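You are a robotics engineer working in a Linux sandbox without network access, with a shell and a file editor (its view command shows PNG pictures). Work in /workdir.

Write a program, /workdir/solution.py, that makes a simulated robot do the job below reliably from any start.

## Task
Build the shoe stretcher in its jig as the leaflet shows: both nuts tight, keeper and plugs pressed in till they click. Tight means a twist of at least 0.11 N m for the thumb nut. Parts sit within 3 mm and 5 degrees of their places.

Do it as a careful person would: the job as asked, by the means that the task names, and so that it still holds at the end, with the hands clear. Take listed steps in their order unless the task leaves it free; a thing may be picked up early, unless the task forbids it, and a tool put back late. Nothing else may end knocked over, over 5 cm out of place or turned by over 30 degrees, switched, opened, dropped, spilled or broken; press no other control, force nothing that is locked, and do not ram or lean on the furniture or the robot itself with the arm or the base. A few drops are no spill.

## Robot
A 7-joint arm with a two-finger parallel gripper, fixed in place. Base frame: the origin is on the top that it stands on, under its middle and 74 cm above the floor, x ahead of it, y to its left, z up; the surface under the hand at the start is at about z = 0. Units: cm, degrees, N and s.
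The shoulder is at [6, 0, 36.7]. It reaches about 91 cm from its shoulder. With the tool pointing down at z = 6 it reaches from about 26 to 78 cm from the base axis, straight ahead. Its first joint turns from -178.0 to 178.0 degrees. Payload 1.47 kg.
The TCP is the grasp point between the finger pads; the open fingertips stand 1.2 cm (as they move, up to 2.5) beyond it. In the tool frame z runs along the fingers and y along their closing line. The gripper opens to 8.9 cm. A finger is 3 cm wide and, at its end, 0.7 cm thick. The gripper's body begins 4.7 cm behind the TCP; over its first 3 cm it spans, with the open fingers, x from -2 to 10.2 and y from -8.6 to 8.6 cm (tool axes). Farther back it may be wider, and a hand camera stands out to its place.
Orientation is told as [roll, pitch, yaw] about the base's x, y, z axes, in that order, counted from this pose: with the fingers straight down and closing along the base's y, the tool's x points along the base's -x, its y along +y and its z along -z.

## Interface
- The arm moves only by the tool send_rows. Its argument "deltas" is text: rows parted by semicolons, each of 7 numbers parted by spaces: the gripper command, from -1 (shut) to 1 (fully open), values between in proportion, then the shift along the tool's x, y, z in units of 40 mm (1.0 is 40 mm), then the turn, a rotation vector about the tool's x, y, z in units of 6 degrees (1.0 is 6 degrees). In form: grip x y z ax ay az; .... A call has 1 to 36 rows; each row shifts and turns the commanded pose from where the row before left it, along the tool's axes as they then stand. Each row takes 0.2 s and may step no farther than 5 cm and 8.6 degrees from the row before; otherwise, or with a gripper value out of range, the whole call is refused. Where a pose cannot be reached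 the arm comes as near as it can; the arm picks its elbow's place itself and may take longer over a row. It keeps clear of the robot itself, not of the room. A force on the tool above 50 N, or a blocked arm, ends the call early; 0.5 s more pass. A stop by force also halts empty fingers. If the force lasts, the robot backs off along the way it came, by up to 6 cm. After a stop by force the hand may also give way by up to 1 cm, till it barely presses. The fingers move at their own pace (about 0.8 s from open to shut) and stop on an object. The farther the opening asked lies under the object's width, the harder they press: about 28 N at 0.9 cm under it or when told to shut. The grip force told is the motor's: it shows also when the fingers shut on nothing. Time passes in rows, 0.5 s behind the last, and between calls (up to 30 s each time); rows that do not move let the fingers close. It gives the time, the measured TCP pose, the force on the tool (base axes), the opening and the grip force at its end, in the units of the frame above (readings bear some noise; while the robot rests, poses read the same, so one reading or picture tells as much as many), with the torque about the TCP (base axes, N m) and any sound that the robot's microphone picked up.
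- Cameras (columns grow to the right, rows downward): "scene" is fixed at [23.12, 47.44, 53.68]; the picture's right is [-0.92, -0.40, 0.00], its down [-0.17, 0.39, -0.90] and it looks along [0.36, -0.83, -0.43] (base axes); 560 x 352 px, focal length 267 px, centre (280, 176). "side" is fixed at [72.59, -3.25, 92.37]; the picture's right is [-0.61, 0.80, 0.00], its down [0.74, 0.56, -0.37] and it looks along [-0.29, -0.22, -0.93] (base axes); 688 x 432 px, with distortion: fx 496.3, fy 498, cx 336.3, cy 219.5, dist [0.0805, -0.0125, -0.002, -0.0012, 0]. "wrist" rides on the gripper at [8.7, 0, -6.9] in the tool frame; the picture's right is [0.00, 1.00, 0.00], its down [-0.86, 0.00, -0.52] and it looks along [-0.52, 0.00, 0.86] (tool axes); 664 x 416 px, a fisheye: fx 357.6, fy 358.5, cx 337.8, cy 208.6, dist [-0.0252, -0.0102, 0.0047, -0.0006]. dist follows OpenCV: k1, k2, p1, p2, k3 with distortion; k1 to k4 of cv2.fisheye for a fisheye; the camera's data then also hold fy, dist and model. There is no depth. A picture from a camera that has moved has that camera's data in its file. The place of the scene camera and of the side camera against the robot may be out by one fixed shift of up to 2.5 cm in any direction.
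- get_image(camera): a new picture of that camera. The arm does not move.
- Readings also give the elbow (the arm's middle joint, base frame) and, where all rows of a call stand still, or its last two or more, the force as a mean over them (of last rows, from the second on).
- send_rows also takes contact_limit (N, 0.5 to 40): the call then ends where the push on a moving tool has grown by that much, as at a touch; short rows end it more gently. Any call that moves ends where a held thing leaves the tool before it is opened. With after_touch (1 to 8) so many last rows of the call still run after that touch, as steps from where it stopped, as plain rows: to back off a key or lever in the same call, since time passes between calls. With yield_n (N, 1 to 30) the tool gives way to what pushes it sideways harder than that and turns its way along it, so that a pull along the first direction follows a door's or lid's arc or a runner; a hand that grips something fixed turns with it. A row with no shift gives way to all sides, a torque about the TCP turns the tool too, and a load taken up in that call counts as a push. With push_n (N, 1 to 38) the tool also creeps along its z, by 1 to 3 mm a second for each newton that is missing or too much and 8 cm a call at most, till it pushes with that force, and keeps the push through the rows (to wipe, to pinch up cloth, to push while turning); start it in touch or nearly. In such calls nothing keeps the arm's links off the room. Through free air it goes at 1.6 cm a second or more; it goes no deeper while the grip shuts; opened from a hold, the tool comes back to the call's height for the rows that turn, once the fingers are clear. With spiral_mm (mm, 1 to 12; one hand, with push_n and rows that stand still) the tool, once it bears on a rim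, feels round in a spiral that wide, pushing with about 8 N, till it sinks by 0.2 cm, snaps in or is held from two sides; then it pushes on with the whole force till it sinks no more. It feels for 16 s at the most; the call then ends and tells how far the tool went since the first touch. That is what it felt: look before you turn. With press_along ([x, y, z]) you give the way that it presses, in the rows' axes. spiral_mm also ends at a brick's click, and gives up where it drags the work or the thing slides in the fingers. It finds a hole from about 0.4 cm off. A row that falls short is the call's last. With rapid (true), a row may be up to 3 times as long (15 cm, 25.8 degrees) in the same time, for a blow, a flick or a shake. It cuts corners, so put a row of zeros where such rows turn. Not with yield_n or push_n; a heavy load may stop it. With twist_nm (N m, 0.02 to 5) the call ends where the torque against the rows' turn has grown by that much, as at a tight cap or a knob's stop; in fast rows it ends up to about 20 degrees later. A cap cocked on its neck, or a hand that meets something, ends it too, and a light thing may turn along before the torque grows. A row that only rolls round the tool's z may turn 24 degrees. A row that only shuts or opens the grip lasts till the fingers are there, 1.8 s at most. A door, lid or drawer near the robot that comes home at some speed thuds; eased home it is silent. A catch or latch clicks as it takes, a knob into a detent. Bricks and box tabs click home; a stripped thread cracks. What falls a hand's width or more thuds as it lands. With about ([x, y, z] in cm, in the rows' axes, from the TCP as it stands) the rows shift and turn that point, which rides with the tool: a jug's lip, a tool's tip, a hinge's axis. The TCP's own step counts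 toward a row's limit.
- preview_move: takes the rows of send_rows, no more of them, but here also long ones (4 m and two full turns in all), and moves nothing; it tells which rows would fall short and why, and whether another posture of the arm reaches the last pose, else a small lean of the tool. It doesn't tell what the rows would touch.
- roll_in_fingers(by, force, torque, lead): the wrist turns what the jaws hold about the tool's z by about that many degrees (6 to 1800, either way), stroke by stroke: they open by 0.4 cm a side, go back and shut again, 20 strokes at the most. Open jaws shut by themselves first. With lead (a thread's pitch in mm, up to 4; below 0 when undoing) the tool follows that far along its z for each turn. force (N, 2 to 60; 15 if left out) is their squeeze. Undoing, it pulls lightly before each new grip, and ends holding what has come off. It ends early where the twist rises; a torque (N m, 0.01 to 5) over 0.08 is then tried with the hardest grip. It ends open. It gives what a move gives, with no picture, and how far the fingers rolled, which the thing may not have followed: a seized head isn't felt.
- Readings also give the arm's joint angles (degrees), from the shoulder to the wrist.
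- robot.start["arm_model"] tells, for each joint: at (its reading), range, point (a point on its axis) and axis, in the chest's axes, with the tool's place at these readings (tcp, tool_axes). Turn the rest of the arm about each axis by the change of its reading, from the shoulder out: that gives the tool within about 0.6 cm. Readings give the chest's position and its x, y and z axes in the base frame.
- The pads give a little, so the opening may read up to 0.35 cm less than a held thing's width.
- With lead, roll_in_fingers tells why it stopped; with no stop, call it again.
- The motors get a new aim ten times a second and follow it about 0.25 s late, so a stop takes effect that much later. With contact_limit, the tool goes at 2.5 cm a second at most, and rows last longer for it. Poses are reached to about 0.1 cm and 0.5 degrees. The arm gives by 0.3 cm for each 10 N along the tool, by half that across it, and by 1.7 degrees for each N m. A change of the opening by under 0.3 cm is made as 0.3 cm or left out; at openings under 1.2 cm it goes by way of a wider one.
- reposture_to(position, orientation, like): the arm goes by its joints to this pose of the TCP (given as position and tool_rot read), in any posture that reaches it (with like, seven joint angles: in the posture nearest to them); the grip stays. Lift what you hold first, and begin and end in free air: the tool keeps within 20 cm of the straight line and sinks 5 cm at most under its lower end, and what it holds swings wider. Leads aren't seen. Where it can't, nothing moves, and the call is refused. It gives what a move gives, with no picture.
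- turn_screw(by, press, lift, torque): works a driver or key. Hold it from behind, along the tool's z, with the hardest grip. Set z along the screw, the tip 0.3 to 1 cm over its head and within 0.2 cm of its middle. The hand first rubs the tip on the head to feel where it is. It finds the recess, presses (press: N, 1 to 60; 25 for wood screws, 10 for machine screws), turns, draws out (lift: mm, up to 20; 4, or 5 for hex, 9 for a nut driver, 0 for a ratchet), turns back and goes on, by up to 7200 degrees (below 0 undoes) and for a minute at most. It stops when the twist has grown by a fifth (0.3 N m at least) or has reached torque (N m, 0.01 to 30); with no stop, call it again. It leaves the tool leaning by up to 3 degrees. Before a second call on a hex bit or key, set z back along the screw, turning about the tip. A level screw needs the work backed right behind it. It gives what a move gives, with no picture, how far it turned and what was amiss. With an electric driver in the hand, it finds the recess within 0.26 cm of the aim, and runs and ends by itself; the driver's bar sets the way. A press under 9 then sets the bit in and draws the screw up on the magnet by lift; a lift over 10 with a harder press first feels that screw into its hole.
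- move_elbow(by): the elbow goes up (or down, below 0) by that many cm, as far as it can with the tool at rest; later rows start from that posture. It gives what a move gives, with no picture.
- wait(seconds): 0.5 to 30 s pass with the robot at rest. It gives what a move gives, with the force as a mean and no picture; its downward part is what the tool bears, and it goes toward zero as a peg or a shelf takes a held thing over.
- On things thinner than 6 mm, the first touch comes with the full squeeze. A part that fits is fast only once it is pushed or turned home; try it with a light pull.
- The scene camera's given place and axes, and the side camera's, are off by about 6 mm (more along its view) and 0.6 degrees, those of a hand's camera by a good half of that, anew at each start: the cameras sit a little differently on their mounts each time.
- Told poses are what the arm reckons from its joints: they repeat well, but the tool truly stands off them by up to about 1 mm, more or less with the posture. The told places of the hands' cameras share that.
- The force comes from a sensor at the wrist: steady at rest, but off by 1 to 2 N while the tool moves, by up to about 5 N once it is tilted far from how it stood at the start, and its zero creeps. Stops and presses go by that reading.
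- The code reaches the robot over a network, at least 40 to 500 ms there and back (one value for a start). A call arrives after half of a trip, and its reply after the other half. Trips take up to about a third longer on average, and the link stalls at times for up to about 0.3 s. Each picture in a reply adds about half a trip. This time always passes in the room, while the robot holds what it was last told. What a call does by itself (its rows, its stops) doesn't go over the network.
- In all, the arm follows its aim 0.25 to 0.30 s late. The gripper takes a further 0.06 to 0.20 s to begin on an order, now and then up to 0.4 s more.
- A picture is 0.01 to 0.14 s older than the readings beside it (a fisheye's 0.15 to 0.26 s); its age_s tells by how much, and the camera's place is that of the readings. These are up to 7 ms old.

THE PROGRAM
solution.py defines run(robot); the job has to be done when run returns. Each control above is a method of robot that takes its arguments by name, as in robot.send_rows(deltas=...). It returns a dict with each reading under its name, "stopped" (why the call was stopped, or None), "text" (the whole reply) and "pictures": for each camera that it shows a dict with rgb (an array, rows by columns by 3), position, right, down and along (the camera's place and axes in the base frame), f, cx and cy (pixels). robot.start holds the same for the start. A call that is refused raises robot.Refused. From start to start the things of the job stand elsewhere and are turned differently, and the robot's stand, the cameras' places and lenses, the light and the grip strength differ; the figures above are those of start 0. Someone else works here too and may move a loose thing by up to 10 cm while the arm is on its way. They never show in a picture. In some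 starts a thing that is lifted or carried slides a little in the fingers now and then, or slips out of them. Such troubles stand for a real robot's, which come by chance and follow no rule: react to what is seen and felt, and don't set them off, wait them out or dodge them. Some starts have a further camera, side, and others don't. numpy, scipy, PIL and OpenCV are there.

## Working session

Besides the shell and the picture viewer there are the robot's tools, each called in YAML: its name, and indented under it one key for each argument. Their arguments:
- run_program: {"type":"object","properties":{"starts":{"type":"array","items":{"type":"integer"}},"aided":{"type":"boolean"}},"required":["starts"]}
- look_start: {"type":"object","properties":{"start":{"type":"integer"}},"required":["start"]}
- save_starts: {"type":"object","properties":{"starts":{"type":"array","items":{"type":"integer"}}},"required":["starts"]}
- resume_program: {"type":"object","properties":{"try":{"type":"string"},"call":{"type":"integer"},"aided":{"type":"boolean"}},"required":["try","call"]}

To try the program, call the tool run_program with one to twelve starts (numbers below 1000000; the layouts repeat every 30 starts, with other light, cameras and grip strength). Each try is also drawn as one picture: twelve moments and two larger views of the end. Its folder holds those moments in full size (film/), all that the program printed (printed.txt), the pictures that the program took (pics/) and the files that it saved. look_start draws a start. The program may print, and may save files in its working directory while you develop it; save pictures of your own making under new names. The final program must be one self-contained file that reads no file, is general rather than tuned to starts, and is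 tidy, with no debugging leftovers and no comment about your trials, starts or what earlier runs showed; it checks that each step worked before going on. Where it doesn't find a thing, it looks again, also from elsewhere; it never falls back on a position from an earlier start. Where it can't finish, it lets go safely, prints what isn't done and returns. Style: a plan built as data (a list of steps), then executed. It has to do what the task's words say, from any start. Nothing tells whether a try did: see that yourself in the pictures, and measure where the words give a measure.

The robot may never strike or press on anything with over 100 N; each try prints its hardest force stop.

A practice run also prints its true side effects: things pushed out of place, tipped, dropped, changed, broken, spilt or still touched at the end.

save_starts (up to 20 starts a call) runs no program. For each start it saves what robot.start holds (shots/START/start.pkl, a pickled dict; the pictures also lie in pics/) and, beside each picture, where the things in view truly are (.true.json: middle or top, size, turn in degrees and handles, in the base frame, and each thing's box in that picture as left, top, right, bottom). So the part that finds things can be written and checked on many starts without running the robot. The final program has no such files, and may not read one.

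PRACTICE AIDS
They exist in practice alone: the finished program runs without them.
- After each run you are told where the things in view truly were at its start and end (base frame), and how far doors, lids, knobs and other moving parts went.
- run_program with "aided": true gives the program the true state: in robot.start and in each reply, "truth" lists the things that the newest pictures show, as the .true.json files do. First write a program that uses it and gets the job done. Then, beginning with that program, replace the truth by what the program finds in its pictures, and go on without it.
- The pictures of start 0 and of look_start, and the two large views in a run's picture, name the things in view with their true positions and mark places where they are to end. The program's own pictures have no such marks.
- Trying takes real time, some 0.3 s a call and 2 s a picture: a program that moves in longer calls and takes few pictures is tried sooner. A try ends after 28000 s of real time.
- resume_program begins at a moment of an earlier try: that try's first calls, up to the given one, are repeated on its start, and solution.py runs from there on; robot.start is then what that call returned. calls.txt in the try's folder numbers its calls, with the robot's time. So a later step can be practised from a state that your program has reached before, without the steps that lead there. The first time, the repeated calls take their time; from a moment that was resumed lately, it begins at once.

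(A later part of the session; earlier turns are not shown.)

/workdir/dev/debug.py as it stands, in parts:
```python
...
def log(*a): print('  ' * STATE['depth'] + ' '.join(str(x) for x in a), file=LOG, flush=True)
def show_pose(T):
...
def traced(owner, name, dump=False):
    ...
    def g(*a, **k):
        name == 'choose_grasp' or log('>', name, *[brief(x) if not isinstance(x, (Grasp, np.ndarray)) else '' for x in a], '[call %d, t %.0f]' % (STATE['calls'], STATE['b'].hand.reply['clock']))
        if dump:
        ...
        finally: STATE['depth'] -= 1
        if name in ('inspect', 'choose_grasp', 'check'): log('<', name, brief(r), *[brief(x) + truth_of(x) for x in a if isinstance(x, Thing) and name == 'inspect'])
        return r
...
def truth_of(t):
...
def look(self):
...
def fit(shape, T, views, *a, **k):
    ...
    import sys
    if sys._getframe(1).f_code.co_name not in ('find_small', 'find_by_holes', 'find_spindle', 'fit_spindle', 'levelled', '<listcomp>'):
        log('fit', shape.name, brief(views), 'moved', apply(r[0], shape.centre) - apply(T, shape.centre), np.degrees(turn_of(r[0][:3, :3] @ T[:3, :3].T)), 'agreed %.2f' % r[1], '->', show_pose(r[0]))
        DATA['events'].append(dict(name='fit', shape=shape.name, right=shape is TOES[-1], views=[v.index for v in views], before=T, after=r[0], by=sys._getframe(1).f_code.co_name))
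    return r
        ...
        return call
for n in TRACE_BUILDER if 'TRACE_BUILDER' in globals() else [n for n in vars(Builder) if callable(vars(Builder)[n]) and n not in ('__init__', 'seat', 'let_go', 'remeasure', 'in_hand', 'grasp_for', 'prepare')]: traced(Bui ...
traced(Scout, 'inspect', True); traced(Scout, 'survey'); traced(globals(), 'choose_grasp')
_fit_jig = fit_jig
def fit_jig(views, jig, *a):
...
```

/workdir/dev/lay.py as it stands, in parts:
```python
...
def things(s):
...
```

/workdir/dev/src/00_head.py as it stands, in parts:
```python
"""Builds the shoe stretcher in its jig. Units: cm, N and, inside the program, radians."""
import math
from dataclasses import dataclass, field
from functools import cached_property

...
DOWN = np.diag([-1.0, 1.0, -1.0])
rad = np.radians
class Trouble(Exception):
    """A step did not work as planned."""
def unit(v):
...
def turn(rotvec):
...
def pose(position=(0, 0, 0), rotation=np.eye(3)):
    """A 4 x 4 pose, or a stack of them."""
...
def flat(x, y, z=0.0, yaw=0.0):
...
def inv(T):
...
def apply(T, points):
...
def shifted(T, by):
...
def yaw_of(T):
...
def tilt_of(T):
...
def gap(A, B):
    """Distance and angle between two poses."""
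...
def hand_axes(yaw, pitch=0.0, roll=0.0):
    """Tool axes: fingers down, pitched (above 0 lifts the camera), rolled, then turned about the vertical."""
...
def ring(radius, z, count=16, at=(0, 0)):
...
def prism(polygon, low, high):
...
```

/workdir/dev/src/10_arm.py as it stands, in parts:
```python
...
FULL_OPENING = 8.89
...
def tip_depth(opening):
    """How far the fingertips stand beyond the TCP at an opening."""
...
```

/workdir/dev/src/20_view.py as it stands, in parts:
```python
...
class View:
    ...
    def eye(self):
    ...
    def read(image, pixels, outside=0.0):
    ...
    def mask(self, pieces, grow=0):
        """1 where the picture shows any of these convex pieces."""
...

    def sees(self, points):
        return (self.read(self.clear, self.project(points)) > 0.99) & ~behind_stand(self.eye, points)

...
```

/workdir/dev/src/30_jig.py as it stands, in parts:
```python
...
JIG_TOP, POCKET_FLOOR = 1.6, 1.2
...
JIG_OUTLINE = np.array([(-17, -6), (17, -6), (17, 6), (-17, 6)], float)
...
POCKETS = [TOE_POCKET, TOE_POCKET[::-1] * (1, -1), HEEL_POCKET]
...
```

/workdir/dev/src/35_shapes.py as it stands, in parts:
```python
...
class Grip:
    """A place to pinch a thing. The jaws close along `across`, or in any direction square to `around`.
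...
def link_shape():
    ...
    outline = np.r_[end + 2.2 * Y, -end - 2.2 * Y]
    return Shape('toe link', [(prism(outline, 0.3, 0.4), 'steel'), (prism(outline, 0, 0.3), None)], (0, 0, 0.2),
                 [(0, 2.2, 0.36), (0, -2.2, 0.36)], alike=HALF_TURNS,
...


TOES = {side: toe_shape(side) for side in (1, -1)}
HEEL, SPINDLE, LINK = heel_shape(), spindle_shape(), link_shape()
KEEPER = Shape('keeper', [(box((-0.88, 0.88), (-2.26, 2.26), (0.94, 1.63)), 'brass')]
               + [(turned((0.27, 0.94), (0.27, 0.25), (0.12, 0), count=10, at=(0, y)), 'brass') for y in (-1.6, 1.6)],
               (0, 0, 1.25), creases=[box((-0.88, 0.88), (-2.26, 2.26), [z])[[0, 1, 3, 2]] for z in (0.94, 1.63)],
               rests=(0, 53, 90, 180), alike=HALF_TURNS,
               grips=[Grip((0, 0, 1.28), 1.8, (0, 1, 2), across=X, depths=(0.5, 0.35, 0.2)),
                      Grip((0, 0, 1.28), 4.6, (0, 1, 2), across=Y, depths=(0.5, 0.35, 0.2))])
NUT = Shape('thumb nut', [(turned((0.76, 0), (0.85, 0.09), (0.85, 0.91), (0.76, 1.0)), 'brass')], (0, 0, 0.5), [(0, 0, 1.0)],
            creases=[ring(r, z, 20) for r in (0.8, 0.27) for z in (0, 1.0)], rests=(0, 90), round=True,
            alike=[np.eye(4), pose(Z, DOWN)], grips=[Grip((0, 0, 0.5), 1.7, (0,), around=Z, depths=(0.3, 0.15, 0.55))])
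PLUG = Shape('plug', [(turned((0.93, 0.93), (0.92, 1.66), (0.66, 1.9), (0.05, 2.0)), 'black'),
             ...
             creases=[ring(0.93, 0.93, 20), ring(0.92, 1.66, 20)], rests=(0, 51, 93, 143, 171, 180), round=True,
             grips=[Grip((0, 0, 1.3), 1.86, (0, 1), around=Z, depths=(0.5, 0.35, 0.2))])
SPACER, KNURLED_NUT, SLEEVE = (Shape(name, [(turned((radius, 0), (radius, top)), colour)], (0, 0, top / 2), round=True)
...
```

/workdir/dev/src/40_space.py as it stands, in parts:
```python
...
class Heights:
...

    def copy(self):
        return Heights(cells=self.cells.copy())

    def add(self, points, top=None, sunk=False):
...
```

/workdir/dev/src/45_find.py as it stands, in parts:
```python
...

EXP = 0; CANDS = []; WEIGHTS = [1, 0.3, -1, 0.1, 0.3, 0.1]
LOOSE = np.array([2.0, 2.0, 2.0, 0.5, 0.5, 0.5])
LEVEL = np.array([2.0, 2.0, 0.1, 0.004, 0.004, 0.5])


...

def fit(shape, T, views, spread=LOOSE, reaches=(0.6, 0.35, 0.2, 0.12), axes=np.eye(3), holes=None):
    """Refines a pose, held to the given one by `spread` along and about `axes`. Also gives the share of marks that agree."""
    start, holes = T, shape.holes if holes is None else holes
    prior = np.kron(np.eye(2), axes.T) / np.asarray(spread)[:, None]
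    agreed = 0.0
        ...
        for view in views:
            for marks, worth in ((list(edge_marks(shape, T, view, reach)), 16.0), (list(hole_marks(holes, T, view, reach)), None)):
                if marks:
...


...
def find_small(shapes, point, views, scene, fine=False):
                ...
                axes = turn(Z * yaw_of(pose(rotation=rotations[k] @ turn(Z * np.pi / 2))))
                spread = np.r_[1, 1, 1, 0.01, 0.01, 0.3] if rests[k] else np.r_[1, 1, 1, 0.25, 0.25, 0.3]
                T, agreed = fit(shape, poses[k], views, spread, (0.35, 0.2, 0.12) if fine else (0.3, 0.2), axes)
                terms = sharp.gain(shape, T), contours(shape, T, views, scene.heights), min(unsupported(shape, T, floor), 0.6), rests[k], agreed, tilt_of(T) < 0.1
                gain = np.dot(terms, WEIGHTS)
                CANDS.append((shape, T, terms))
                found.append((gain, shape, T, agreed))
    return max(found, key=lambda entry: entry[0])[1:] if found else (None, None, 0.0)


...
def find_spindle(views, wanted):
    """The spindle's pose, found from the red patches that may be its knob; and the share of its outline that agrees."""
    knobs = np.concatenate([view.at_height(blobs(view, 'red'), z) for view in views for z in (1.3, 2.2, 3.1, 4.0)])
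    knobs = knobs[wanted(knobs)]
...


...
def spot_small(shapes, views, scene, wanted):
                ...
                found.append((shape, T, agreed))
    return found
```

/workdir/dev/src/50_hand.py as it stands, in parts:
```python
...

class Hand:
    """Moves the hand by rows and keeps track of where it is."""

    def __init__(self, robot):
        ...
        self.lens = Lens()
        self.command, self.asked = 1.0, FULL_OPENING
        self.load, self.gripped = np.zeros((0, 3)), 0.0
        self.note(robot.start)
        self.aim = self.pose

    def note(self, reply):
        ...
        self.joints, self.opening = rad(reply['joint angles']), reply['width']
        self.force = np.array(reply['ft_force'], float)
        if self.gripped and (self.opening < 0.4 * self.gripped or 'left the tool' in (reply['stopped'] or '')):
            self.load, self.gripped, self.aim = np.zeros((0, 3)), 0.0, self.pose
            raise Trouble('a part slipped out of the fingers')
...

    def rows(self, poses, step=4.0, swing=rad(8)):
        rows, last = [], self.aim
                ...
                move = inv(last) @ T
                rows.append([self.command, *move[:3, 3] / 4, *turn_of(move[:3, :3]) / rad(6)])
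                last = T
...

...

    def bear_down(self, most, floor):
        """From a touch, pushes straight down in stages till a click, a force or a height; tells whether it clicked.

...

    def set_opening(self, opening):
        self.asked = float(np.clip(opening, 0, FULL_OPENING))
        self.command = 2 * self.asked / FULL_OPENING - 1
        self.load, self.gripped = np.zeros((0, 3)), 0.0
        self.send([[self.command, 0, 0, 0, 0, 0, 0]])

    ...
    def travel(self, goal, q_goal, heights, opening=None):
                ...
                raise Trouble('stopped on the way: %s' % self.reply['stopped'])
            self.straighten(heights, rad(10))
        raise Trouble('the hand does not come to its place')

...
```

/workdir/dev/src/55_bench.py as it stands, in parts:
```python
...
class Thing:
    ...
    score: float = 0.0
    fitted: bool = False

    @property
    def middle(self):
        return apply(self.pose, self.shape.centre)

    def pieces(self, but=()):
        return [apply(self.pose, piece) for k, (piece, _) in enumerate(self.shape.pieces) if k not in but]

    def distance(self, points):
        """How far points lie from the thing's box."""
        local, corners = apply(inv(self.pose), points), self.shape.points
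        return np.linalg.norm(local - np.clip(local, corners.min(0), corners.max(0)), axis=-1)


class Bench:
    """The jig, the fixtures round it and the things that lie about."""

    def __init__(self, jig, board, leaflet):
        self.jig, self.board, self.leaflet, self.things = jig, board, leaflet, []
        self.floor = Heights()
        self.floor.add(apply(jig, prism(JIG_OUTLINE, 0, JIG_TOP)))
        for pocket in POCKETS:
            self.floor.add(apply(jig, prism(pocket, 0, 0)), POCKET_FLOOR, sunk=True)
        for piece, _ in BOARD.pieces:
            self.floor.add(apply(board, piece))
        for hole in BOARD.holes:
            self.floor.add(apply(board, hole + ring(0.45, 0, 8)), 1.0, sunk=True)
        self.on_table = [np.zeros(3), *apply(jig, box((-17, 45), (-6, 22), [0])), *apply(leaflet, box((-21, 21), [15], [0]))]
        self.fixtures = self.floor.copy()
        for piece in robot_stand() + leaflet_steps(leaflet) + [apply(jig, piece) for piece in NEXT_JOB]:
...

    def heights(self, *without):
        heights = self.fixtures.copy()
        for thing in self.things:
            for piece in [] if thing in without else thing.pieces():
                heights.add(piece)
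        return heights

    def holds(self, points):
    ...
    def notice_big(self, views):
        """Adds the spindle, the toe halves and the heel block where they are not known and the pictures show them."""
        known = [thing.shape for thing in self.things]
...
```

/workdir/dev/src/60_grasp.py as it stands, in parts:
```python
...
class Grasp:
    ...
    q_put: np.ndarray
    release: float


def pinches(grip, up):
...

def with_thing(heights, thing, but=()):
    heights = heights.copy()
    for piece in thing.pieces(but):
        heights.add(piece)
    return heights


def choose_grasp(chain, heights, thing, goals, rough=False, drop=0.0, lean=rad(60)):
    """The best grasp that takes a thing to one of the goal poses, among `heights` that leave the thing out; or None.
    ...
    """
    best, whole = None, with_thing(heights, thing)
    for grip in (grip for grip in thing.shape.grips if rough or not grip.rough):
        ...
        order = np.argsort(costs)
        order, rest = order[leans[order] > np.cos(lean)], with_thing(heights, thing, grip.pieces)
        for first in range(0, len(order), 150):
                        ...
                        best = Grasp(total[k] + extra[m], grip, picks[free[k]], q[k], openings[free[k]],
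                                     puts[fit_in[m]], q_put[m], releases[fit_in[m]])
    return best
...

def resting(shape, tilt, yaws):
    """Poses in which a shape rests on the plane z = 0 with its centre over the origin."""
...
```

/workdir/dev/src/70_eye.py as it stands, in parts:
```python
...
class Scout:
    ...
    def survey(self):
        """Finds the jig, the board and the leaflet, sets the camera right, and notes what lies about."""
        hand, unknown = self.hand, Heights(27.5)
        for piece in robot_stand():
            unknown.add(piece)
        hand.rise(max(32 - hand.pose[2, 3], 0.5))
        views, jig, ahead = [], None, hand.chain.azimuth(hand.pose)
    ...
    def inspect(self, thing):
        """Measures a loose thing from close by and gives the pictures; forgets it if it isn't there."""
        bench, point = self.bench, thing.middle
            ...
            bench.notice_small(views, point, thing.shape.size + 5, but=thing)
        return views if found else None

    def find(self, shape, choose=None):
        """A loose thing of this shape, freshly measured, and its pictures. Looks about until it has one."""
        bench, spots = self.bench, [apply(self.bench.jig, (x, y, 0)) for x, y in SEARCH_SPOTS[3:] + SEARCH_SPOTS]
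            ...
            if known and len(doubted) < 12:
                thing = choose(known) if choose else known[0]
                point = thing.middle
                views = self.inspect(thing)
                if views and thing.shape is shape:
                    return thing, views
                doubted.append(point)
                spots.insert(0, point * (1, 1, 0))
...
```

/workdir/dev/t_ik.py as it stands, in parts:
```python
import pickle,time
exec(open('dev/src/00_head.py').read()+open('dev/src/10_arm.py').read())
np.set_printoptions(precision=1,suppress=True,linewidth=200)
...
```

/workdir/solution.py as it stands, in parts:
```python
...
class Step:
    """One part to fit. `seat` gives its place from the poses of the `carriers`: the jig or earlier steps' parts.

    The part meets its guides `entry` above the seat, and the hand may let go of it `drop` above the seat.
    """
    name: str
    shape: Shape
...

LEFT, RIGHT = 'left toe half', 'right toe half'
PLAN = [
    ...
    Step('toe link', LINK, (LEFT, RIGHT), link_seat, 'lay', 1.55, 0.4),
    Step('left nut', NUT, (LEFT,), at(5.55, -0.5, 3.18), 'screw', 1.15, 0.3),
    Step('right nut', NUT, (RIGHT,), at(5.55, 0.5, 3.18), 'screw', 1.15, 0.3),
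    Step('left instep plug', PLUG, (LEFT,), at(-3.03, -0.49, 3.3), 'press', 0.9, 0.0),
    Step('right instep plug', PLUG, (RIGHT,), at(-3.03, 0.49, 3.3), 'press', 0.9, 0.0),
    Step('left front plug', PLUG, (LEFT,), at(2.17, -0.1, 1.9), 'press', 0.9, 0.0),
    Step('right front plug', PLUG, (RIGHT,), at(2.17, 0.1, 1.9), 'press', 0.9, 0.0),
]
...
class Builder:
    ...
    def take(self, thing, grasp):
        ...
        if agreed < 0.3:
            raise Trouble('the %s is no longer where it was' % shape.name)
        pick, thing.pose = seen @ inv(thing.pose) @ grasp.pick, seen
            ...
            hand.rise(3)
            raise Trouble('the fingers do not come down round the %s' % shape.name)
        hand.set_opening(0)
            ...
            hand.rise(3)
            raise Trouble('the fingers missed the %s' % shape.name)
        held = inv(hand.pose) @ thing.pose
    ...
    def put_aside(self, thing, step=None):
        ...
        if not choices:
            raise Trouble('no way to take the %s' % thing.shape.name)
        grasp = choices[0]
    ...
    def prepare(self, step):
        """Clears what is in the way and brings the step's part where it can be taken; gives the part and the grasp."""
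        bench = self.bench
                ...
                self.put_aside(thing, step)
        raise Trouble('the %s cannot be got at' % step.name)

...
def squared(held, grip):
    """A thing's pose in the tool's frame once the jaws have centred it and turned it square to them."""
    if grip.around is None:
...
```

```bash
cd /workdir/dev; cp -r src src_ctx3; python - <<'EOF'
import re
def sub(path, old, new, count=1):
    s = open(path).read(); assert s.count(old) >= 1, (path, old); open(path, 'w').write(s.replace(old, new) if count == 0 else s.replace(old, new, count))
sub('src/00_head.py', 'from dataclasses import dataclass, field', 'from dataclasses import dataclass, field, replace')
# find: drop the hooks
sub('src/45_find.py', "EXP = 0; CANDS = []; WEIGHTS = [1, 0.3, -1, 0.1, 0.3, 0.1]\n", "")
sub('src/45_find.py', "LEVEL = np.array([2.0, 2.0, 0.1, 0.004, 0.004, 0.5])\n", "")
sub('src/45_find.py', """                terms = sharp.gain(shape, T), contours(shape, T, views, scene.heights), min(unsupported(shape, T, floor), 0.6), rests[k], agreed, tilt_of(T) < 0.1
                gain = np.dot(terms, WEIGHTS)
                CANDS.append((shape, T, terms))
""", """                gain = (sharp.gain(shape, T) + 0.3 * contours(shape, T, views, scene.heights) + 0.3 * agreed
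                        - min(unsupported(shape, T, floor), 0.6) + 0.1 * rests[k] + 0.1 * (tilt_of(T) < 0.1))
""")
sub('src/45_find.py', "spread = np.r_[1, 1, 1, 0.01, 0.01, 0.3] if rests[k] else np.r_[1, 1, 1, 0.25, 0.25, 0.3]",
    "spread = np.r_[1, 1, 1 if fine else 0.2, [0.01 if rests[k] else 0.25] * 2, 0.3]")
sub('src/45_find.py', """axes=np.eye(3), holes=None):""", """axes=np.eye(3)):""")
sub('src/45_find.py', """    start, holes = T, shape.holes if holes is None else holes
""", """    start = T
""")
sub('src/45_find.py', "list(hole_marks(holes, T, view, reach))", "list(hole_marks(shape.holes, T, view, reach))")
sub('src/45_find.py', "for z in (1.3, 2.2, 3.1, 4.0)]", "for z in (1.3, 2.2, 3.1, 4.0, 5.0)]")
sub('src/20_view.py', """    def sees(self, points):""", """    def cover(self, pieces):
        \"\"\"Leaves out of the clear part of the picture what these pieces hide.\"\"\"
        self.cache['clear'] = self.clear * (1 - self.mask(pieces, 2))

    def sees(self, points):""")
# bench
sub('src/55_bench.py', """        self.floor = Heights()
        self.floor.add(apply(jig, prism(JIG_OUTLINE, 0, JIG_TOP)))
        for pocket in POCKETS:
            self.floor.add(apply(jig, prism(pocket, 0, 0)), POCKET_FLOOR, sunk=True)
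        for piece, _ in BOARD.pieces:
            self.floor.add(apply(board, piece))
        for hole in BOARD.holes:
            self.floor.add(apply(board, hole + ring(0.45, 0, 8)), 1.0, sunk=True)
""", """        self.ground = Heights()
        self.ground.add(apply(jig, prism(JIG_OUTLINE, 0, JIG_TOP)))
        for pocket in POCKETS:
            self.ground.add(apply(jig, prism(pocket, 0, 0)), POCKET_FLOOR, sunk=True)
        for piece, _ in BOARD.pieces:
            self.ground.add(apply(board, piece))
        for hole in BOARD.holes:
            self.ground.add(apply(board, hole + ring(0.45, 0, 8)), 1.0, sunk=True)
""")
sub('src/55_bench.py', "self.fixtures = self.floor.copy()", "self.fixtures = self.ground.copy()")
sub('src/55_bench.py', """    def heights(self, *without):
        heights = self.fixtures.copy()
        for thing in self.things:
            for piece in [] if thing in without else thing.pieces():
                heights.add(piece)
        return heights
""", """    @property
    def floor(self):
        \"\"\"What a loose thing may rest on.\"\"\"
        return self.ground.plus(piece for thing in self.things if thing.fitted for piece in thing.pieces())

    def heights(self, *without):
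        return self.fixtures.plus(piece for thing in self.things if thing not in without for piece in thing.pieces())

    def exposed(self, thing):
        \"\"\"A thing's shape with only those marks that no part fitted to it covers.\"\"\"
        covers = [apply(inv(thing.pose) @ t.pose, t.shape.points) for t in self.things if t.fitted and t.shape not in LEAST_SCORE]

        def free(point):
            return all(np.linalg.norm(points - point, axis=1).min() > 1.1 for points in covers)

        return replace(thing.shape, holes=[hole for hole in thing.shape.holes if free(hole)],
                       pieces=[(piece, colour if free(piece.mean(0)) else None) for piece, colour in thing.shape.pieces])
""")
sub('src/40_space.py', """    def copy(self):
        return Heights(cells=self.cells.copy())
""", """    def plus(self, pieces):
        heights = Heights(cells=self.cells.copy())
        for piece in pieces:
            heights.add(piece)
        return heights
""")
sub('src/55_bench.py', """        self.fixtures = self.ground.copy()
        for piece in robot_stand() + leaflet_steps(leaflet) + [apply(jig, piece) for piece in NEXT_JOB]:
            self.fixtures.add(piece)
""", """        self.fixtures = self.ground.plus(robot_stand() + leaflet_steps(leaflet) + [apply(jig, piece) for piece in NEXT_JOB])
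""")
sub('src/60_grasp.py', """def with_thing(heights, thing, but=()):
    heights = heights.copy()
    for piece in thing.pieces(but):
        heights.add(piece)
    return heights


""", "")
sub('src/60_grasp.py', "with_thing(heights, thing, grip.pieces)", "heights.plus(thing.pieces(grip.pieces))")
sub('src/60_grasp.py', "with_thing(heights, thing)", "heights.plus(thing.pieces())")
sub('src/60_grasp.py', '''def resting(shape''', '''def nearest_like(shape, seat, T):
    """Of the poses in which a shape fills the seat, the one that is turned least from T."""
    poses = [seat @ flip for flip in shape.alike]
    if shape.round:
        poses = [P @ flat(0, 0, 0, yaw_of(inv(P) @ T)) for P in poses]
    return min(poses, key=lambda P: gap(P, T)[1])


def resting(shape''')
sub('src/70_eye.py', """        hand, unknown = self.hand, Heights(27.5)
        for piece in robot_stand():
            unknown.add(piece)
""", """        hand, unknown = self.hand, Heights(27.5).plus(robot_stand())
""")
sub('src/35_shapes.py', "across=X, depths=(0.5, 0.35, 0.2)),\n                      Grip((0, 0, 1.28), 4.6, (0, 1, 2), across=Y, depths=(0.5, 0.35, 0.2))", "across=X, depths=(0.5, 0.35, 0.22)),\n                      Grip((0, 0, 1.28), 4.6, (0, 1, 2), across=Y, depths=(0.5, 0.35, 0.22))")
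sub('src/35_shapes.py', "around=Z, depths=(0.5, 0.35, 0.2))", "around=Z, depths=(0.5, 0.3, 0.18))")
# hand
s = open('src/50_hand.py').read()
a, b = s.index('    def bear_down'), s.index('    def set_opening')
s = s[:a] + '''    def touch(self, goal, force=3.0):
        """Creeps toward a pose till it meets something; tells whether it did."""
        self.unloaded, self.clicked = self.force, False
        self.follow([goal], 0.25, contact_limit=force)
        return bool(self.reply['stopped'])

    def feel_round(self):
        """From a touch on a rim, feels for the hole."""
        self.send([self.still()] * 15, push_n=8, spiral_mm=3.5, press_along=[float(v) for v in -self.pose[2, :3]])
        self.aim = self.pose

    def bear_down(self, most, floor):
        """From a touch, pushes straight down in stages till a click, a force or a height; then eases off.

        The arm gives sideways under load, so each stage also takes back the drift and the side force of the last.
        """
        start, back, load = self.pose, np.zeros(2), self.force - self.unloaded
        self.aim = aim = shifted(self.aim, -Z * GIVE * max(load[2], 0))
        for stage in range(14):
            if self.clicked or load[2] > most - 2 or self.pose[2, 3] < floor or stage and self.reply['stopped']:
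                break
            more = min(most - load[2], 5.0 if stage < 2 else 8.0)
            back = back - 0.8 * ((self.pose - start)[:2, 3] - 0.6 * GIVE * load[:2])
            back, aim = back * (1 + more / max(load[2], 8.0)), shifted(aim, -Z * GIVE * more)
            rows, self.aim = self.rows([shifted(aim, np.r_[back, 0])], 0.1), shifted(aim, np.r_[back, 0])
            self.send(rows + [self.still()] * 2)
            load = self.force - self.unloaded
        if self.reply['stopped']:
            self.aim = self.pose
        self.follow([pose(np.r_[start[:2, 3], self.pose[2, 3] + 0.03], start[:3, :3])], 0.4)
        return load[2]

    def roll(self, degrees, torque, lead):
        """Turns what stands between the open jaws; gives how far the fingers rolled and whether the torque was reached."""
        reply = self.note(self.robot.roll_in_fingers(by=degrees, torque=torque, lead=lead))
        self.aim, self.asked = self.pose, self.opening
        return abs(reply.get('fingers rolled', 0)), 'torque' in (reply['stopped'] or '')

    def unwind(self):
        """Rolls the wrist well back into its range."""
        self.follow([self.aim @ flat(0, 0, 0, np.clip(self.joints[6], -1.5, 1.5) - self.joints[6])], swing=rad(20))

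''' + s[b:]
s = s.replace("""        self.command, self.asked = 1.0, FULL_OPENING
        self.load, self.gripped = np.zeros((0, 3)), 0.0
        self.note(robot.start)
        self.aim = self.pose
""", """        self.asked, self.load, self.gripped, self.clicked = FULL_OPENING, np.zeros((0, 3)), 0.0, False
        self.note(robot.start)
        self.aim, self.unloaded = self.pose, self.force
""")
s = s.replace("""        self.force = np.array(reply['ft_force'], float)
""", """        self.force = np.array(reply['ft_force'], float)
        self.clicked |= any(sound in str(reply.get('heard')) for sound in ('snap', 'click'))
""")
s = s.replace("""    def rows(self, poses""", """    def still(self):
        return [2 * self.asked / FULL_OPENING - 1, 0, 0, 0, 0, 0, 0]

    def rows(self, poses""")
s = s.replace("rows.append([self.command, *move", "rows.append([self.still()[0], *move")
s = s.replace("""        self.command = 2 * self.asked / FULL_OPENING - 1
""", "").replace("self.send([[self.command, 0, 0, 0, 0, 0, 0]])", "self.send([self.still()])")
s = s.replace("""class Hand:""", """GIVE = 0.03  # cm for each N along the tool


class Hand:""")
s = s.replace("""            self.straighten(heights, rad(10))
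""", """            self.rise(6.0)
            self.unwind()
            self.straighten(heights, rad(10))
""")
open('src/50_hand.py', 'w').write(s)
sub('src/70_eye.py', '''    def find(self, shape, choose=None):
        """A loose thing of this shape, freshly measured, and its pictures. Looks about until it has one."""''', '''    def find(self, shape, choose):
        """A loose thing of this shape, freshly measured. Looks about until it has one."""''')
sub('src/70_eye.py', """                thing = choose(known) if choose else known[0]
                point = thing.middle
                views = self.inspect(thing)
                if views and thing.shape is shape:
                    return thing, views
""", """                thing = choose(known)
                point = thing.middle
                if self.inspect(thing) and thing.shape is shape:
                    return thing
""")
sub('src/70_eye.py', """Measures a loose thing from close by and gives the pictures; forgets it if it isn't there.""", """Measures a loose thing from close by and tells whether it is there; forgets it if not.""")
sub('src/70_eye.py', "        return views if found else None", "        return found")
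EOF
cat > src/80_build.py <<'EOF'
# ---------------------------------------------------------------- the plan

@dataclass
class Step:
    """One part to fit. `seat` gives its place from the poses of the `carriers`: the jig or earlier steps' parts.

    Heights over the seat: the part meets its guides at `entry` and is safely in them at `caught`.
    The fingers must have room at one of `drops`, at the first if they can.
    """
    name: str
    shape: Shape
    carriers: tuple
    seat: callable
    finish: str
    entry: float
    caught: float
    drops: tuple = (0.0,)


def at(x, y, z):
    return lambda carrier: flat(*apply(carrier, (x, y, z)), yaw_of(carrier))


def spindle_seat(left, right, heel):
    middle = (apply(left, TOES[1].holes[1]) + apply(right, TOES[-1].holes[1])) / 2
    ahead = middle - heel[:3, 3]
    return flat(*middle[:2], POCKET_FLOOR + 3.38, math.atan2(ahead[1], ahead[0])) @ flat(-9.9, 0)


def link_seat(left, right):
    a, b = apply(left, (5.55, -0.5, 2.78)), apply(right, (5.55, 0.5, 2.78))
    return flat(*(a + b) / 2, math.atan2(b[0] - a[0], a[1] - b[1]))


JIG, LEFT, RIGHT, BACK = 'jig', 'left toe half', 'right toe half', 'heel block'
PLAN = [
    Step(LEFT, TOES[1], (JIG,), at(6.75, 2.7, POCKET_FLOOR), 'lay', 0.4, 0.24),
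    Step(RIGHT, TOES[-1], (JIG,), at(6.75, -2.7, POCKET_FLOOR), 'lay', 0.4, 0.24),
    Step(BACK, HEEL, (JIG,), at(-12.78, 0, POCKET_FLOOR), 'lay', 0.4, 0.24),
    Step('spindle', SPINDLE, (LEFT, RIGHT, BACK), spindle_seat, 'lay', 2.7, 0.35),
    Step('keeper', KEEPER, (BACK,), at(0.9, 0, 3.72), 'press', 0.95, 0.7, (-0.08, 0.4)),
    Step('toe link', LINK, (LEFT, RIGHT), link_seat, 'lay', 1.55, 0.9, (0.4,)),
    Step('left nut', NUT, (LEFT,), at(5.55, -0.5, 3.18), 'screw', 1.15, 0.75, (0.35,)),
    Step('right nut', NUT, (RIGHT,), at(5.55, 0.5, 3.18), 'screw', 1.15, 0.75, (0.35,)),
    Step('left instep plug', PLUG, (LEFT,), at(-3.03, -0.49, 3.3), 'press', 0.9, 0.72, (-0.14, 0.35)),
    Step('right instep plug', PLUG, (RIGHT,), at(-3.03, 0.49, 3.3), 'press', 0.9, 0.72, (-0.14, 0.35)),
    Step('left front plug', PLUG, (LEFT,), at(2.17, -0.1, 1.9), 'press', 0.9, 0.72, (-0.14, 0.35)),
    Step('right front plug', PLUG, (RIGHT,), at(2.17, 0.1, 1.9), 'press', 0.9, 0.72, (-0.14, 0.35)),
]
ATTEMPTS = 7
HARDEST_PUSH = 44.0
NUT_TORQUE, NUT_LEAD, NUT_TRAVEL = 0.18, 0.75, 0.45


# ---------------------------------------------------------------- handling things

def squared(held, grip):
    """A thing's pose in the tool's frame once the jaws have centred it and turned it square to them."""
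    if grip.around is None:
        across = held[:3, :3] @ grip.across
        swing = np.cross(across, Y * np.sign(across[1]))
    else:
        around = held[:3, :3] @ grip.around
        swing = np.cross(around, unit(around * (1, 0, 1)))
    centre = apply(held, grip.centre)
    return pose(centre * (1, 0, 1), turn(swing)) @ shifted(held, -centre)


class Handler:
    """Picks things up and sets them down. `held` is the pose of `thing` in the tool's frame."""

    def __init__(self, robot):
        self.hand = Hand(robot)
        self.scout = Scout(self.hand)
        self.thing = self.grasp = self.held = None
        self.troubled = []

    @property
    def bench(self):
        return self.scout.bench

    def troubles_at(self, thing):
        return sum(np.linalg.norm(thing.middle - point) < 1.5 for point in self.troubled)

    def take(self, thing, grasp):
        hand, shape, self.thing, self.grasp = self.hand, thing.shape, thing, grasp
        hand.travel(shifted(grasp.pick, Z * 3.0), grasp.q_pick, self.bench.heights(), grasp.opening)
        seen, agreed = fit(shape, thing.pose, [hand.look()], np.r_[0.06, 0.06, 0.02, 0.002, 0.002, 0.005], (0.3, 0.2, 0.12))
        if agreed < 0.3 and not self.troubles_at(thing):
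            raise Trouble('the %s is no longer where it was' % shape.name)
        if agreed >= 0.3:
            grasp.pick, thing.pose = seen @ inv(thing.pose) @ grasp.pick, seen
        hand.follow([shifted(grasp.pick, Z * 1.5)], 1.0)
        if not hand.follow([grasp.pick], 0.5, contact_limit=6) and gap(hand.pose, grasp.pick)[0] > 0.15:
            raise Trouble('the fingers do not come down round the %s' % shape.name)
        hand.set_opening(0)
        if not -0.55 < hand.opening - grasp.grip.width < 0.25:
            hand.set_opening(grasp.opening)
            raise Trouble('the fingers missed the %s' % shape.name)
        self.held = squared(inv(hand.pose) @ thing.pose, grasp.grip)
        hand.load, hand.gripped = apply(self.held, shape.points), hand.opening
        hand.rise(2.0, 1.0)

    def look_in_hand(self):
        """Measures the held thing, which may have slid in the fingers; gives the picture, with the thing left out."""
        view, shape = self.hand.look(), self.thing.shape
        swing = 0.005 if shape.size > 3.5 else 0.03
        firm, slid = (fit(shape, view.hand @ self.held, [view], spread, reaches, view.hand[:3, :3]) for spread, reaches in (
            (np.r_[0.05, 0.02, 0.05, 0.003, swing, 0.003], (0.3, 0.2, 0.12)),
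            (np.r_[0.25, 0.02, 0.4, 0.003, 0.2, 0.003], (0.9, 0.6, 0.4, 0.3, 0.2, 0.12))))
        T = slid[0] if slid[1] > firm[1] + 0.1 else firm[0]
        self.held = inv(view.hand) @ T
        self.hand.load = apply(self.held, shape.points)
        view.cover([apply(T, piece) for piece, _ in shape.pieces])
        return view

    def let_go(self, opening):
        self.thing.pose = self.hand.pose @ self.held
        self.hand.set_opening(opening)

    def set_down(self, put, q, opening):
        self.hand.travel(shifted(put, Z * 1.8), q, self.bench.heights(self.thing))
        self.hand.touch(shifted(put, -Z * 0.1), 4)
        self.let_go(opening)
        self.hand.rise(3.0)

    def put_aside(self, thing, suits=None):
        """Lays a freshly measured thing on the free table, more upright if it can, and so that it `suits` there."""
        chain, heights, tilt = self.hand.chain, self.bench.heights(thing), np.degrees(tilt_of(thing.pose))
        choices = []
        for rest in sorted(thing.shape.rests, key=lambda rest: (rest > tilt + 20, rest)):
            goals = lay_bys(self.bench, thing, rest, chain.shoulder)
            for _ in range(6):
                grasp = choose_grasp(chain, heights, thing, goals, rough=True, lean=rad(72)) if len(goals) else None
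                if grasp is None:
                    break
                goal = grasp.put @ inv(grasp.pick) @ thing.pose
                choices.append(grasp)
                if suits is None or suits(goal):
                    choices = [grasp]
                    break
                goals = goals[abs(goals[:, :3, :3] - goal[:3, :3]).max((1, 2)) > 0.1]
            if choices and choices[0] is grasp:
                break
        if not choices:
            self.thing = thing
            raise Trouble('no way to take the %s' % thing.shape.name)
        self.take(thing, choices[0])
        self.set_down(choices[0].put, choices[0].q_put, choices[0].release)

    def free_hand(self):
        """Puts what the hand holds back where it came from, or else down where it is, and lifts the hand."""
        hand = self.hand
        try:
            hand.rise(3.5)
            if hand.gripped:
                self.set_down(self.grasp.pick, self.grasp.q_pick, self.grasp.opening)
        except Trouble:
            if hand.gripped:
                hand.gripped = 0.0
                hand.touch(shifted(hand.aim, -Z * hand.aim[2, 3]), 4)
                self.let_go(hand.opening + 0.8)
                hand.rise(3.5)

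    def recover(self):
        """After a trouble: frees the hand, forgets where the thing in work was, and looks round for it."""
        self.free_hand()
        bench, thing, self.thing = self.bench, self.thing, None
        if thing in bench.things and not thing.fitted:
            self.troubled.append(thing.middle)
            bench.things.remove(thing)
            spot = self.hand.pose[:3, 3] * (1, 1, 0)
            views = self.scout.pictures(spot, 2, (30, 36, 43), (25, 15, 35, 45))
            bench.notice_big(views)
            bench.notice_small(views, spot, 12)


# ---------------------------------------------------------------- doing the steps

class Builder(Handler):
    """Carries out the plan's steps. `fitted` holds each step's part from when it is in its guides."""

    def __init__(self, robot):
        super().__init__(robot)
        self.fitted = {}

    def seat(self, step):
        return step.seat(*(self.bench.jig if name == JIG else self.fitted[name].pose for name in step.carriers))

    def remeasure(self, names, views, shift):
        """Refines the poses of the jig or of wooden parts in their pockets, which may have moved by about `shift`."""
        for name in names:
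            if name == JIG:
                self.bench.jig = fit_jig(views, self.bench.jig, (0.2, 0.12))
            else:
                part = self.fitted[name]
                T = fit(self.bench.exposed(part), part.pose, views, shift * np.r_[1, 1, 0.7, 1e-3, 1e-3, 0.06], (0.3, 0.2, 0.12))[0]
                part.pose = flat(*T[:2, 3], POCKET_FLOOR, yaw_of(T))

    def grasp_for(self, step, thing, *ignored):
        heights, goals = self.bench.heights(thing, *ignored), equivalents(step.shape, self.seat(step))
        for drop in step.drops:
            grasp = choose_grasp(self.hand.chain, heights, thing, goals, drop=drop, lean=rad(50))
            if grasp:
                return grasp
        return None

    def litter(self, step):
        """Loose parts that are in a step's way: all that lie on the jig while the big parts go in, later those on the seat."""
        seat = Thing(step.shape, self.seat(step))
        return [thing for thing in self.bench.on_jig() if thing.shape is not step.shape and self.troubles_at(thing) < 2
                and (step.shape.size > 3.5 or seat.distance(thing.middle) < thing.shape.size)]

    def prepare(self, step):
        """Clears what is in the way and brings the step's part where it can be taken; gives the part and the grasp."""
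        bench = self.bench
        for _ in range(12):
            litter = self.litter(step)
            if litter:
                if self.scout.inspect(litter[0]) and litter[0] in self.litter(step):
                    self.put_aside(litter[0])
                continue
            thing = self.scout.find(step.shape, lambda things: min(things, key=self.troubles_at))
            grasp = self.grasp_for(step, thing)
            if grasp:
                return thing, grasp
            others = [t for t in bench.things if t.shape.grips and not t.fitted and t is not thing]
            grasp = self.grasp_for(step, thing, *others)
            if grasp:
                fingers = apply(np.array([grasp.pick, grasp.put]), finger_points(grasp.opening)).reshape(-1, 3)
                thing = min(others, key=lambda t: t.distance(fingers).min())
                if self.scout.inspect(thing):
                    self.put_aside(thing)
            else:
                self.put_aside(thing, lambda goal: self.grasp_for(step, Thing(thing.shape, goal), thing))
        raise Trouble('the %s cannot be got at' % step.name)

    def insert(self, step):
        """Brings the held part into its guides; gives the tool's pose for the part in its seat."""
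        hand, put = self.hand, self.grasp.put
        hand.travel(shifted(put, Z * (step.entry + 1.6)), self.grasp.q_put, self.bench.heights(self.thing))
        for _ in range(3):
            self.remeasure(step.carriers, [self.look_in_hand()], 0.08)
            put = nearest_like(step.shape, self.seat(step), hand.pose @ self.held) @ inv(self.held)
            if gap(put, self.grasp.put)[1] > rad(25):
                raise Trouble('the %s has turned in the fingers' % step.name)
            hand.follow([shifted(put, Z * (step.entry + 1.0))], 1.0)
            hand.follow([shifted(put, Z * (step.entry + 0.45))], 1.0)
            hand.touch(shifted(put, -Z * 0.25))
            if hand.pose[2, 3] - put[2, 3] > step.caught:
                hand.feel_round()
            if hand.pose[2, 3] - put[2, 3] < step.caught + 0.05:
                return put
            hand.rise(0.6)
            hand.follow([shifted(put, Z * (step.entry + 2.2))], 1.0)
        raise Trouble('the %s does not go into its place' % step.name)

    def place(self, step):
        """Fetches a step's part and leaves it in its guides, pressed in if that is asked and the fingers have room."""
        self.take(*self.prepare(step))
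        put = self.insert(step)
        if step.finish == 'press':
            self.hand.bear_down(HARDEST_PUSH, put[2, 3] + self.grasp.drop - 0.02)
        self.let_go(self.grasp.release)
        self.thing.fitted, self.fitted[step.name] = True, self.thing
        self.thing.home = step.finish == 'lay' or step.finish == 'press' and self.hand.clicked
        self.hand.rise(3.0)

    def press(self, step, part):
        """Presses a part that stands in its holes with the shut fingertips; tells whether it is felt to be home."""
        hand, seat = self.hand, self.seat(step)
        top = np.r_[part.middle[:2], seat[2, 3] + step.shape.points[:, 2].max()]
        tool, q = choose_push(hand.chain, self.bench.heights(part), top, seat[:3, 1])
        hand.travel(shifted(tool, Z * 2.4), q, self.bench.heights())
        hand.set_opening(0)
        load = hand.bear_down(HARDEST_PUSH, tool[2, 3] - 0.4) if hand.touch(shifted(tool, -Z * 0.35)) else 0.0
        home = hand.clicked or load > HARDEST_PUSH - 5 and hand.pose[2, 3] - tool[2, 3] < 0.15
        hand.rise(3.0)
        return home

    def screw(self, step, part):
        """Runs a nut that stands on its stud down, and tells whether it is tight."""
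        hand, seat, grip = self.hand, self.seat(step), NUT.grips[0]
        height = np.clip(part.middle[2] - 0.5 - seat[2, 3], 0, NUT_TRAVEL)
        point = np.r_[part.middle[:2], seat[2, 3] + 0.2 + tip_depth(grip.width)]
        tools = pose(point, hand_axes(HEADINGS))
        q, costs = arm_cost(hand.chain, tools, grip.width, self.bench.heights())
        best = (costs + abs(q[:, 6])).argmin()
        hand.travel(shifted(tools[best], Z * 3.0), q[best], self.bench.heights(), grip.width + 1.2)
        stops = 0
        for _ in range(7):
            upright = pose(point + Z * height, hand_axes(yaw_of(hand.pose @ pose(rotation=DOWN))))
            hand.follow([upright], 0.5, contact_limit=6)
            rolled, tight = hand.roll(720, NUT_TORQUE, NUT_LEAD)
            height = max(height - 0.1 * NUT_LEAD * rolled / 360, 0)
            stops = stops + 1 if tight and rolled < 30 else int(tight)
            if stops == 2 or not (rolled or tight):
                break
        hand.rise(3.0)
        hand.unwind()
        return stops == 2

    def check(self, step):
        """Looks at a step's part, and raises Trouble unless it is home in its seat."""
        part, views = self.fitted[step.name], []
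        wooden, fast = step.shape in LEAST_SCORE, part.home and step.finish != 'lay'
        for distances, slants in (((18, 22, 27), (35, 25, 45)), ((24, 28, 32), (45, 20, 55))):
            views += self.scout.pictures(part.middle, 2, np.add(distances, step.shape.size / 2), slants)
            self.remeasure([name for name in step.carriers if name != JIG], views, 0.15)
            seat = nearest_like(step.shape, self.seat(step), part.pose)
            T, agreed = fit(step.shape, seat, views, np.r_[0.5, 0.5, 0.5, [0.02 if step.shape.size > 3.5 else 0.1] * 3])
            off, angle = apply(T, step.shape.centre) - apply(seat, step.shape.centre), gap(T, seat)[1]
            guided = agreed > 0.45 and np.linalg.norm(off[:2]) < 0.3 and angle < rad(4 if step.finish == 'lay' else 15)
            if guided and off[2] < 0.27 and part.home:
                part.pose = flat(*T[:2, 3], POCKET_FLOOR, yaw_of(T)) if wooden else seat
                return
            if guided and not part.home:
                break
        if fast and not guided:
            return
        part.pose, part.home, self.thing = T, False, part
        if not guided or step.finish == 'lay':
            part.fitted = False
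            del self.fitted[step.name]
        raise Trouble('the %s is not home' % step.name)

    def do(self, step):
        if step.name not in self.fitted:
            self.place(step)
        part = self.fitted[step.name]
        if not part.home:
            part.home = {'press': self.press, 'screw': self.screw}[step.finish](step, part)
        self.check(step)

    def persist(self, action):
        """Tries an action until it works; gives the last trouble if it never does."""
        for _ in range(ATTEMPTS):
            try:
                return action()
            except (Trouble, self.hand.robot.Refused) as trouble:
                last = trouble
            with suppress(Trouble, self.hand.robot.Refused):
                self.recover()
        return last


def run(robot):
    builder, left = Builder(robot), list(PLAN)
    trouble = builder.persist(builder.scout.survey)
    while left and not trouble:
        trouble = builder.persist(lambda: builder.do(left[0]))
        left = left if trouble else left[1:]
    builder.free_hand()
    builder.hand.rise(6.0)
    if trouble:
        print('Stopped: %s. Not done: %s.' % (trouble, ', '.join(step.name for step in left)))
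    else:
        print('The shoe stretcher is built.')
EOF
python - <<'EOF'
def sub(path, old, new):
    s = open(path).read(); assert s.count(old) >= 1, (path, old); open(path, 'w').write(s.replace(old, new, 1))
sub('src/00_head.py', 'import math\n', 'import math\nfrom contextlib import suppress\n')
sub('src/55_bench.py', "    fitted: bool = False\n", "    fitted: bool = False\n    home: bool = False\n")
sub('src/60_grasp.py', "    release: float\n", "    release: float\n    drop: float\n")
sub('src/60_grasp.py', "q_put[m], releases[fit_in[m]])", "q_put[m], releases[fit_in[m]], drop)")
sub('src/80_build.py', """        bench, thing, self.thing = self.bench, self.thing, None
        if thing in bench.things""", """        bench, thing, self.thing = self.bench, self.thing, None
        if thing and thing in bench.things""")
s = open('debug.py').read()
a = s.index("for n in TRACE_BUILDER"); b = s.index("traced(Scout, 'inspect'")
s = s[:a] + """for n in ('take', 'put_aside', 'recover', 'set_down'): traced(Handler, n)
for n in ('insert', 'press', 'screw', 'check', 'do'): traced(Builder, n)
def after(owner, name, tell):
    f = getattr(owner, name)
    def g(self, *a, **k):
        r = f(self, *a, **k); tell(self, r, *a); return r
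    setattr(owner, name, g)
after(Hand, 'touch', lambda h, r, goal, *a: log('touch', r, h.pose[:3, 3] - goal[:3, 3]))
after(Hand, 'feel_round', lambda h, r: log('spiral', h.pose[:3, 3] - STATE['b'].grasp.put[:3, 3]))
after(Hand, 'bear_down', lambda h, r, most, floor: log('pushed %.0f N clicked %s over floor %.2f' % (r, h.clicked, h.pose[2, 3] - floor)))
after(Handler, 'look_in_hand', lambda b, r: log('in hand', truth_of(Thing(b.thing.shape, b.hand.pose @ b.held))))
""" + s[b:]
s = s.replace("if name in ('inspect', 'choose_grasp', 'check')", "if name in ('inspect', 'choose_grasp', 'screw', 'press')")
s = s.replace("'levelled', '<listcomp>')", "'levelled', '<listcomp>')")
s = s.replace("""'->', show_pose(r[0]))""", """'->', show_pose(r[0]), truth_of(Thing(shape, r[0])).replace(' TRUE ', 'T ') if sys._getframe(1).f_code.co_name != '<genexpr>' else '')""")
s = s.replace("right=shape is TOES[-1], views", "right=shape.name == 'toe half' and shape.centre[1] > 0, views")
s = s.replace("name == 'choose_grasp' or log(", "name == 'choose_grasp' or log(")
open('debug.py', 'w').write(s)
EOF
./mk
```

```text
(no output)
```

run_program:
  starts: [4,5]
  aided: true

```text
start 4: the program ran to its end; ended at 1420 s after 528 calls; force stops 0; side effects: none; picture: runs/017_start4/film.png
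truly, at the start (base frame, cm): toe half middle [6.3, 36.7, 2.2], turned 84.0 degrees; toe half middle [-3.3, 29.5, 2.2], turned 64.0 degrees; heel block middle [58.9, 21.0, 2.3], turned -105.0 degrees; spreader spindle middle [36.6, 16.9, 2.3], turned -126.0 degrees; toe link middle [45.8, 39.3, 1.9], turned 3.0 degrees; brass keeper middle [31.1, 38.0, 1.7], turned -18.0 degrees; thumb nut middle [57.2, 27.0, 0.5], turned 173.0 degrees; bunion plug middle [41.0, 43.0, 1.8], turned 152.0 degrees; bunion plug middle [48.5, 26.7, 1.0], turned 130.0 degrees; thumb nut middle [42.1, 39.0, 1.3], turned 148.0 degrees; bunion plug middle [35.3, 33.7, 1.8], turned -14.0 degrees; bunion plug middle [24.8, 38.0, 1.8], turned 19.0 degrees; sanding sleeve middle [67.8, 27.5, 2.5], turned 0.0 degrees; parts board middle [37.0, 38.6, 1.3], turned 3.0 degrees; brass spacer middle [66.0, 36.5, 0.7], turned 0.0 degrees; rubber drum middle [76.5, 25.5, 2.5], turned 0.0 degrees
truly, at the end (base frame, cm): toe half middle [35.7, 21.7, 3.4], turned 0.0 degrees; toe half middle [35.7, 27.1, 3.4], turned 0.0 degrees; heel block middle [16.1, 24.5, 3.5], turned 1.0 degrees; spreader spindle middle [19.2, 24.5, 4.6], turned 0.0 degrees; toe link middle [41.2, 24.4, 4.2], turned 0.0 degrees; brass keeper middle [17.0, 24.5, 5.8], turned 1.0 degrees; thumb nut middle [41.2, 22.2, 4.9], turned 170.0 degrees; bunion plug middle [29.3, 24.0, 6.2], turned 17.0 degrees; bunion plug middle [32.6, 26.6, 5.5], turned 149.0 degrees; thumb nut middle [41.2, 26.6, 4.9], turned 133.0 degrees; bunion plug middle [37.8, 27.0, 4.1], turned -29.0 degrees; bunion plug middle [32.6, 22.2, 5.5], turned 3.0 degrees
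Stopped: the hand does not come to its place. Not done: right front plug.

start 5: the program ran to its end; ended at 1727 s after 608 calls; force stops 2, the hardest at 56 N; side effects: none; picture: runs/017_start5/film.png
truly, at the start (base frame, cm): toe half middle [25.4, 3.0, 2.2], turned 3.0 degrees; toe half middle [29.4, 14.0, 2.2], turned 16.0 degrees; heel block middle [26.6, -43.8, 2.3], turned 94.0 degrees; spreader spindle middle [34.9, -22.3, 3.0], turned -91.0 degrees; toe link middle [38.2, -39.0, 1.9], turned -91.0 degrees; brass keeper middle [41.5, -54.6, 0.9], turned -148.0 degrees; thumb nut middle [18.2, -40.3, 0.5], turned 16.0 degrees; bunion plug middle [44.9, 3.9, 1.0], turned -109.0 degrees; bunion plug middle [26.9, -21.4, 2.2], turned 0.0 degrees; thumb nut middle [14.7, -23.0, 0.5], turned 60.0 degrees; bunion plug middle [25.7, -31.0, 2.2], turned -4.0 degrees; bunion plug middle [41.2, -42.6, 1.8], turned -41.0 degrees; leaflet middle [57.9, -25.6, 13.3], turned -88.0 degrees; parts board middle [38.0, -30.2, 1.3], turned -91.0 degrees; brass spacer middle [36.5, -56.0, 0.7], turned -90.0 degrees; sanding sleeve middle [27.5, -57.8, 2.5], turned -90.0 degrees
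truly, at the end (base frame, cm): toe half middle [21.9, -25.8, 3.4], turned -90.0 degrees; toe half middle [27.3, -25.8, 3.4], turned -90.0 degrees; heel block middle [24.5, -6.1, 3.5], turned -89.0 degrees; spreader spindle middle [24.5, -9.3, 4.6], turned -90.0 degrees; toe link middle [24.5, -31.4, 4.2], turned -89.0 degrees; brass keeper middle [24.5, -7.0, 5.8], turned -89.0 degrees; thumb nut middle [26.7, -31.4, 4.9], turned 25.0 degrees; bunion plug middle [22.4, -22.8, 5.6], turned -164.0 degrees; bunion plug middle [27.8, -28.9, 4.8], turned -145.0 degrees; thumb nut middle [22.4, -31.4, 4.9], turned 43.0 degrees; bunion plug middle [26.8, -26.7, 5.1], turned 28.0 degrees; bunion plug middle [26.8, -22.8, 5.6], turned -44.0 degrees
Stopped: the hand does not come to its place. Not done: left front plug, right front plug.
```

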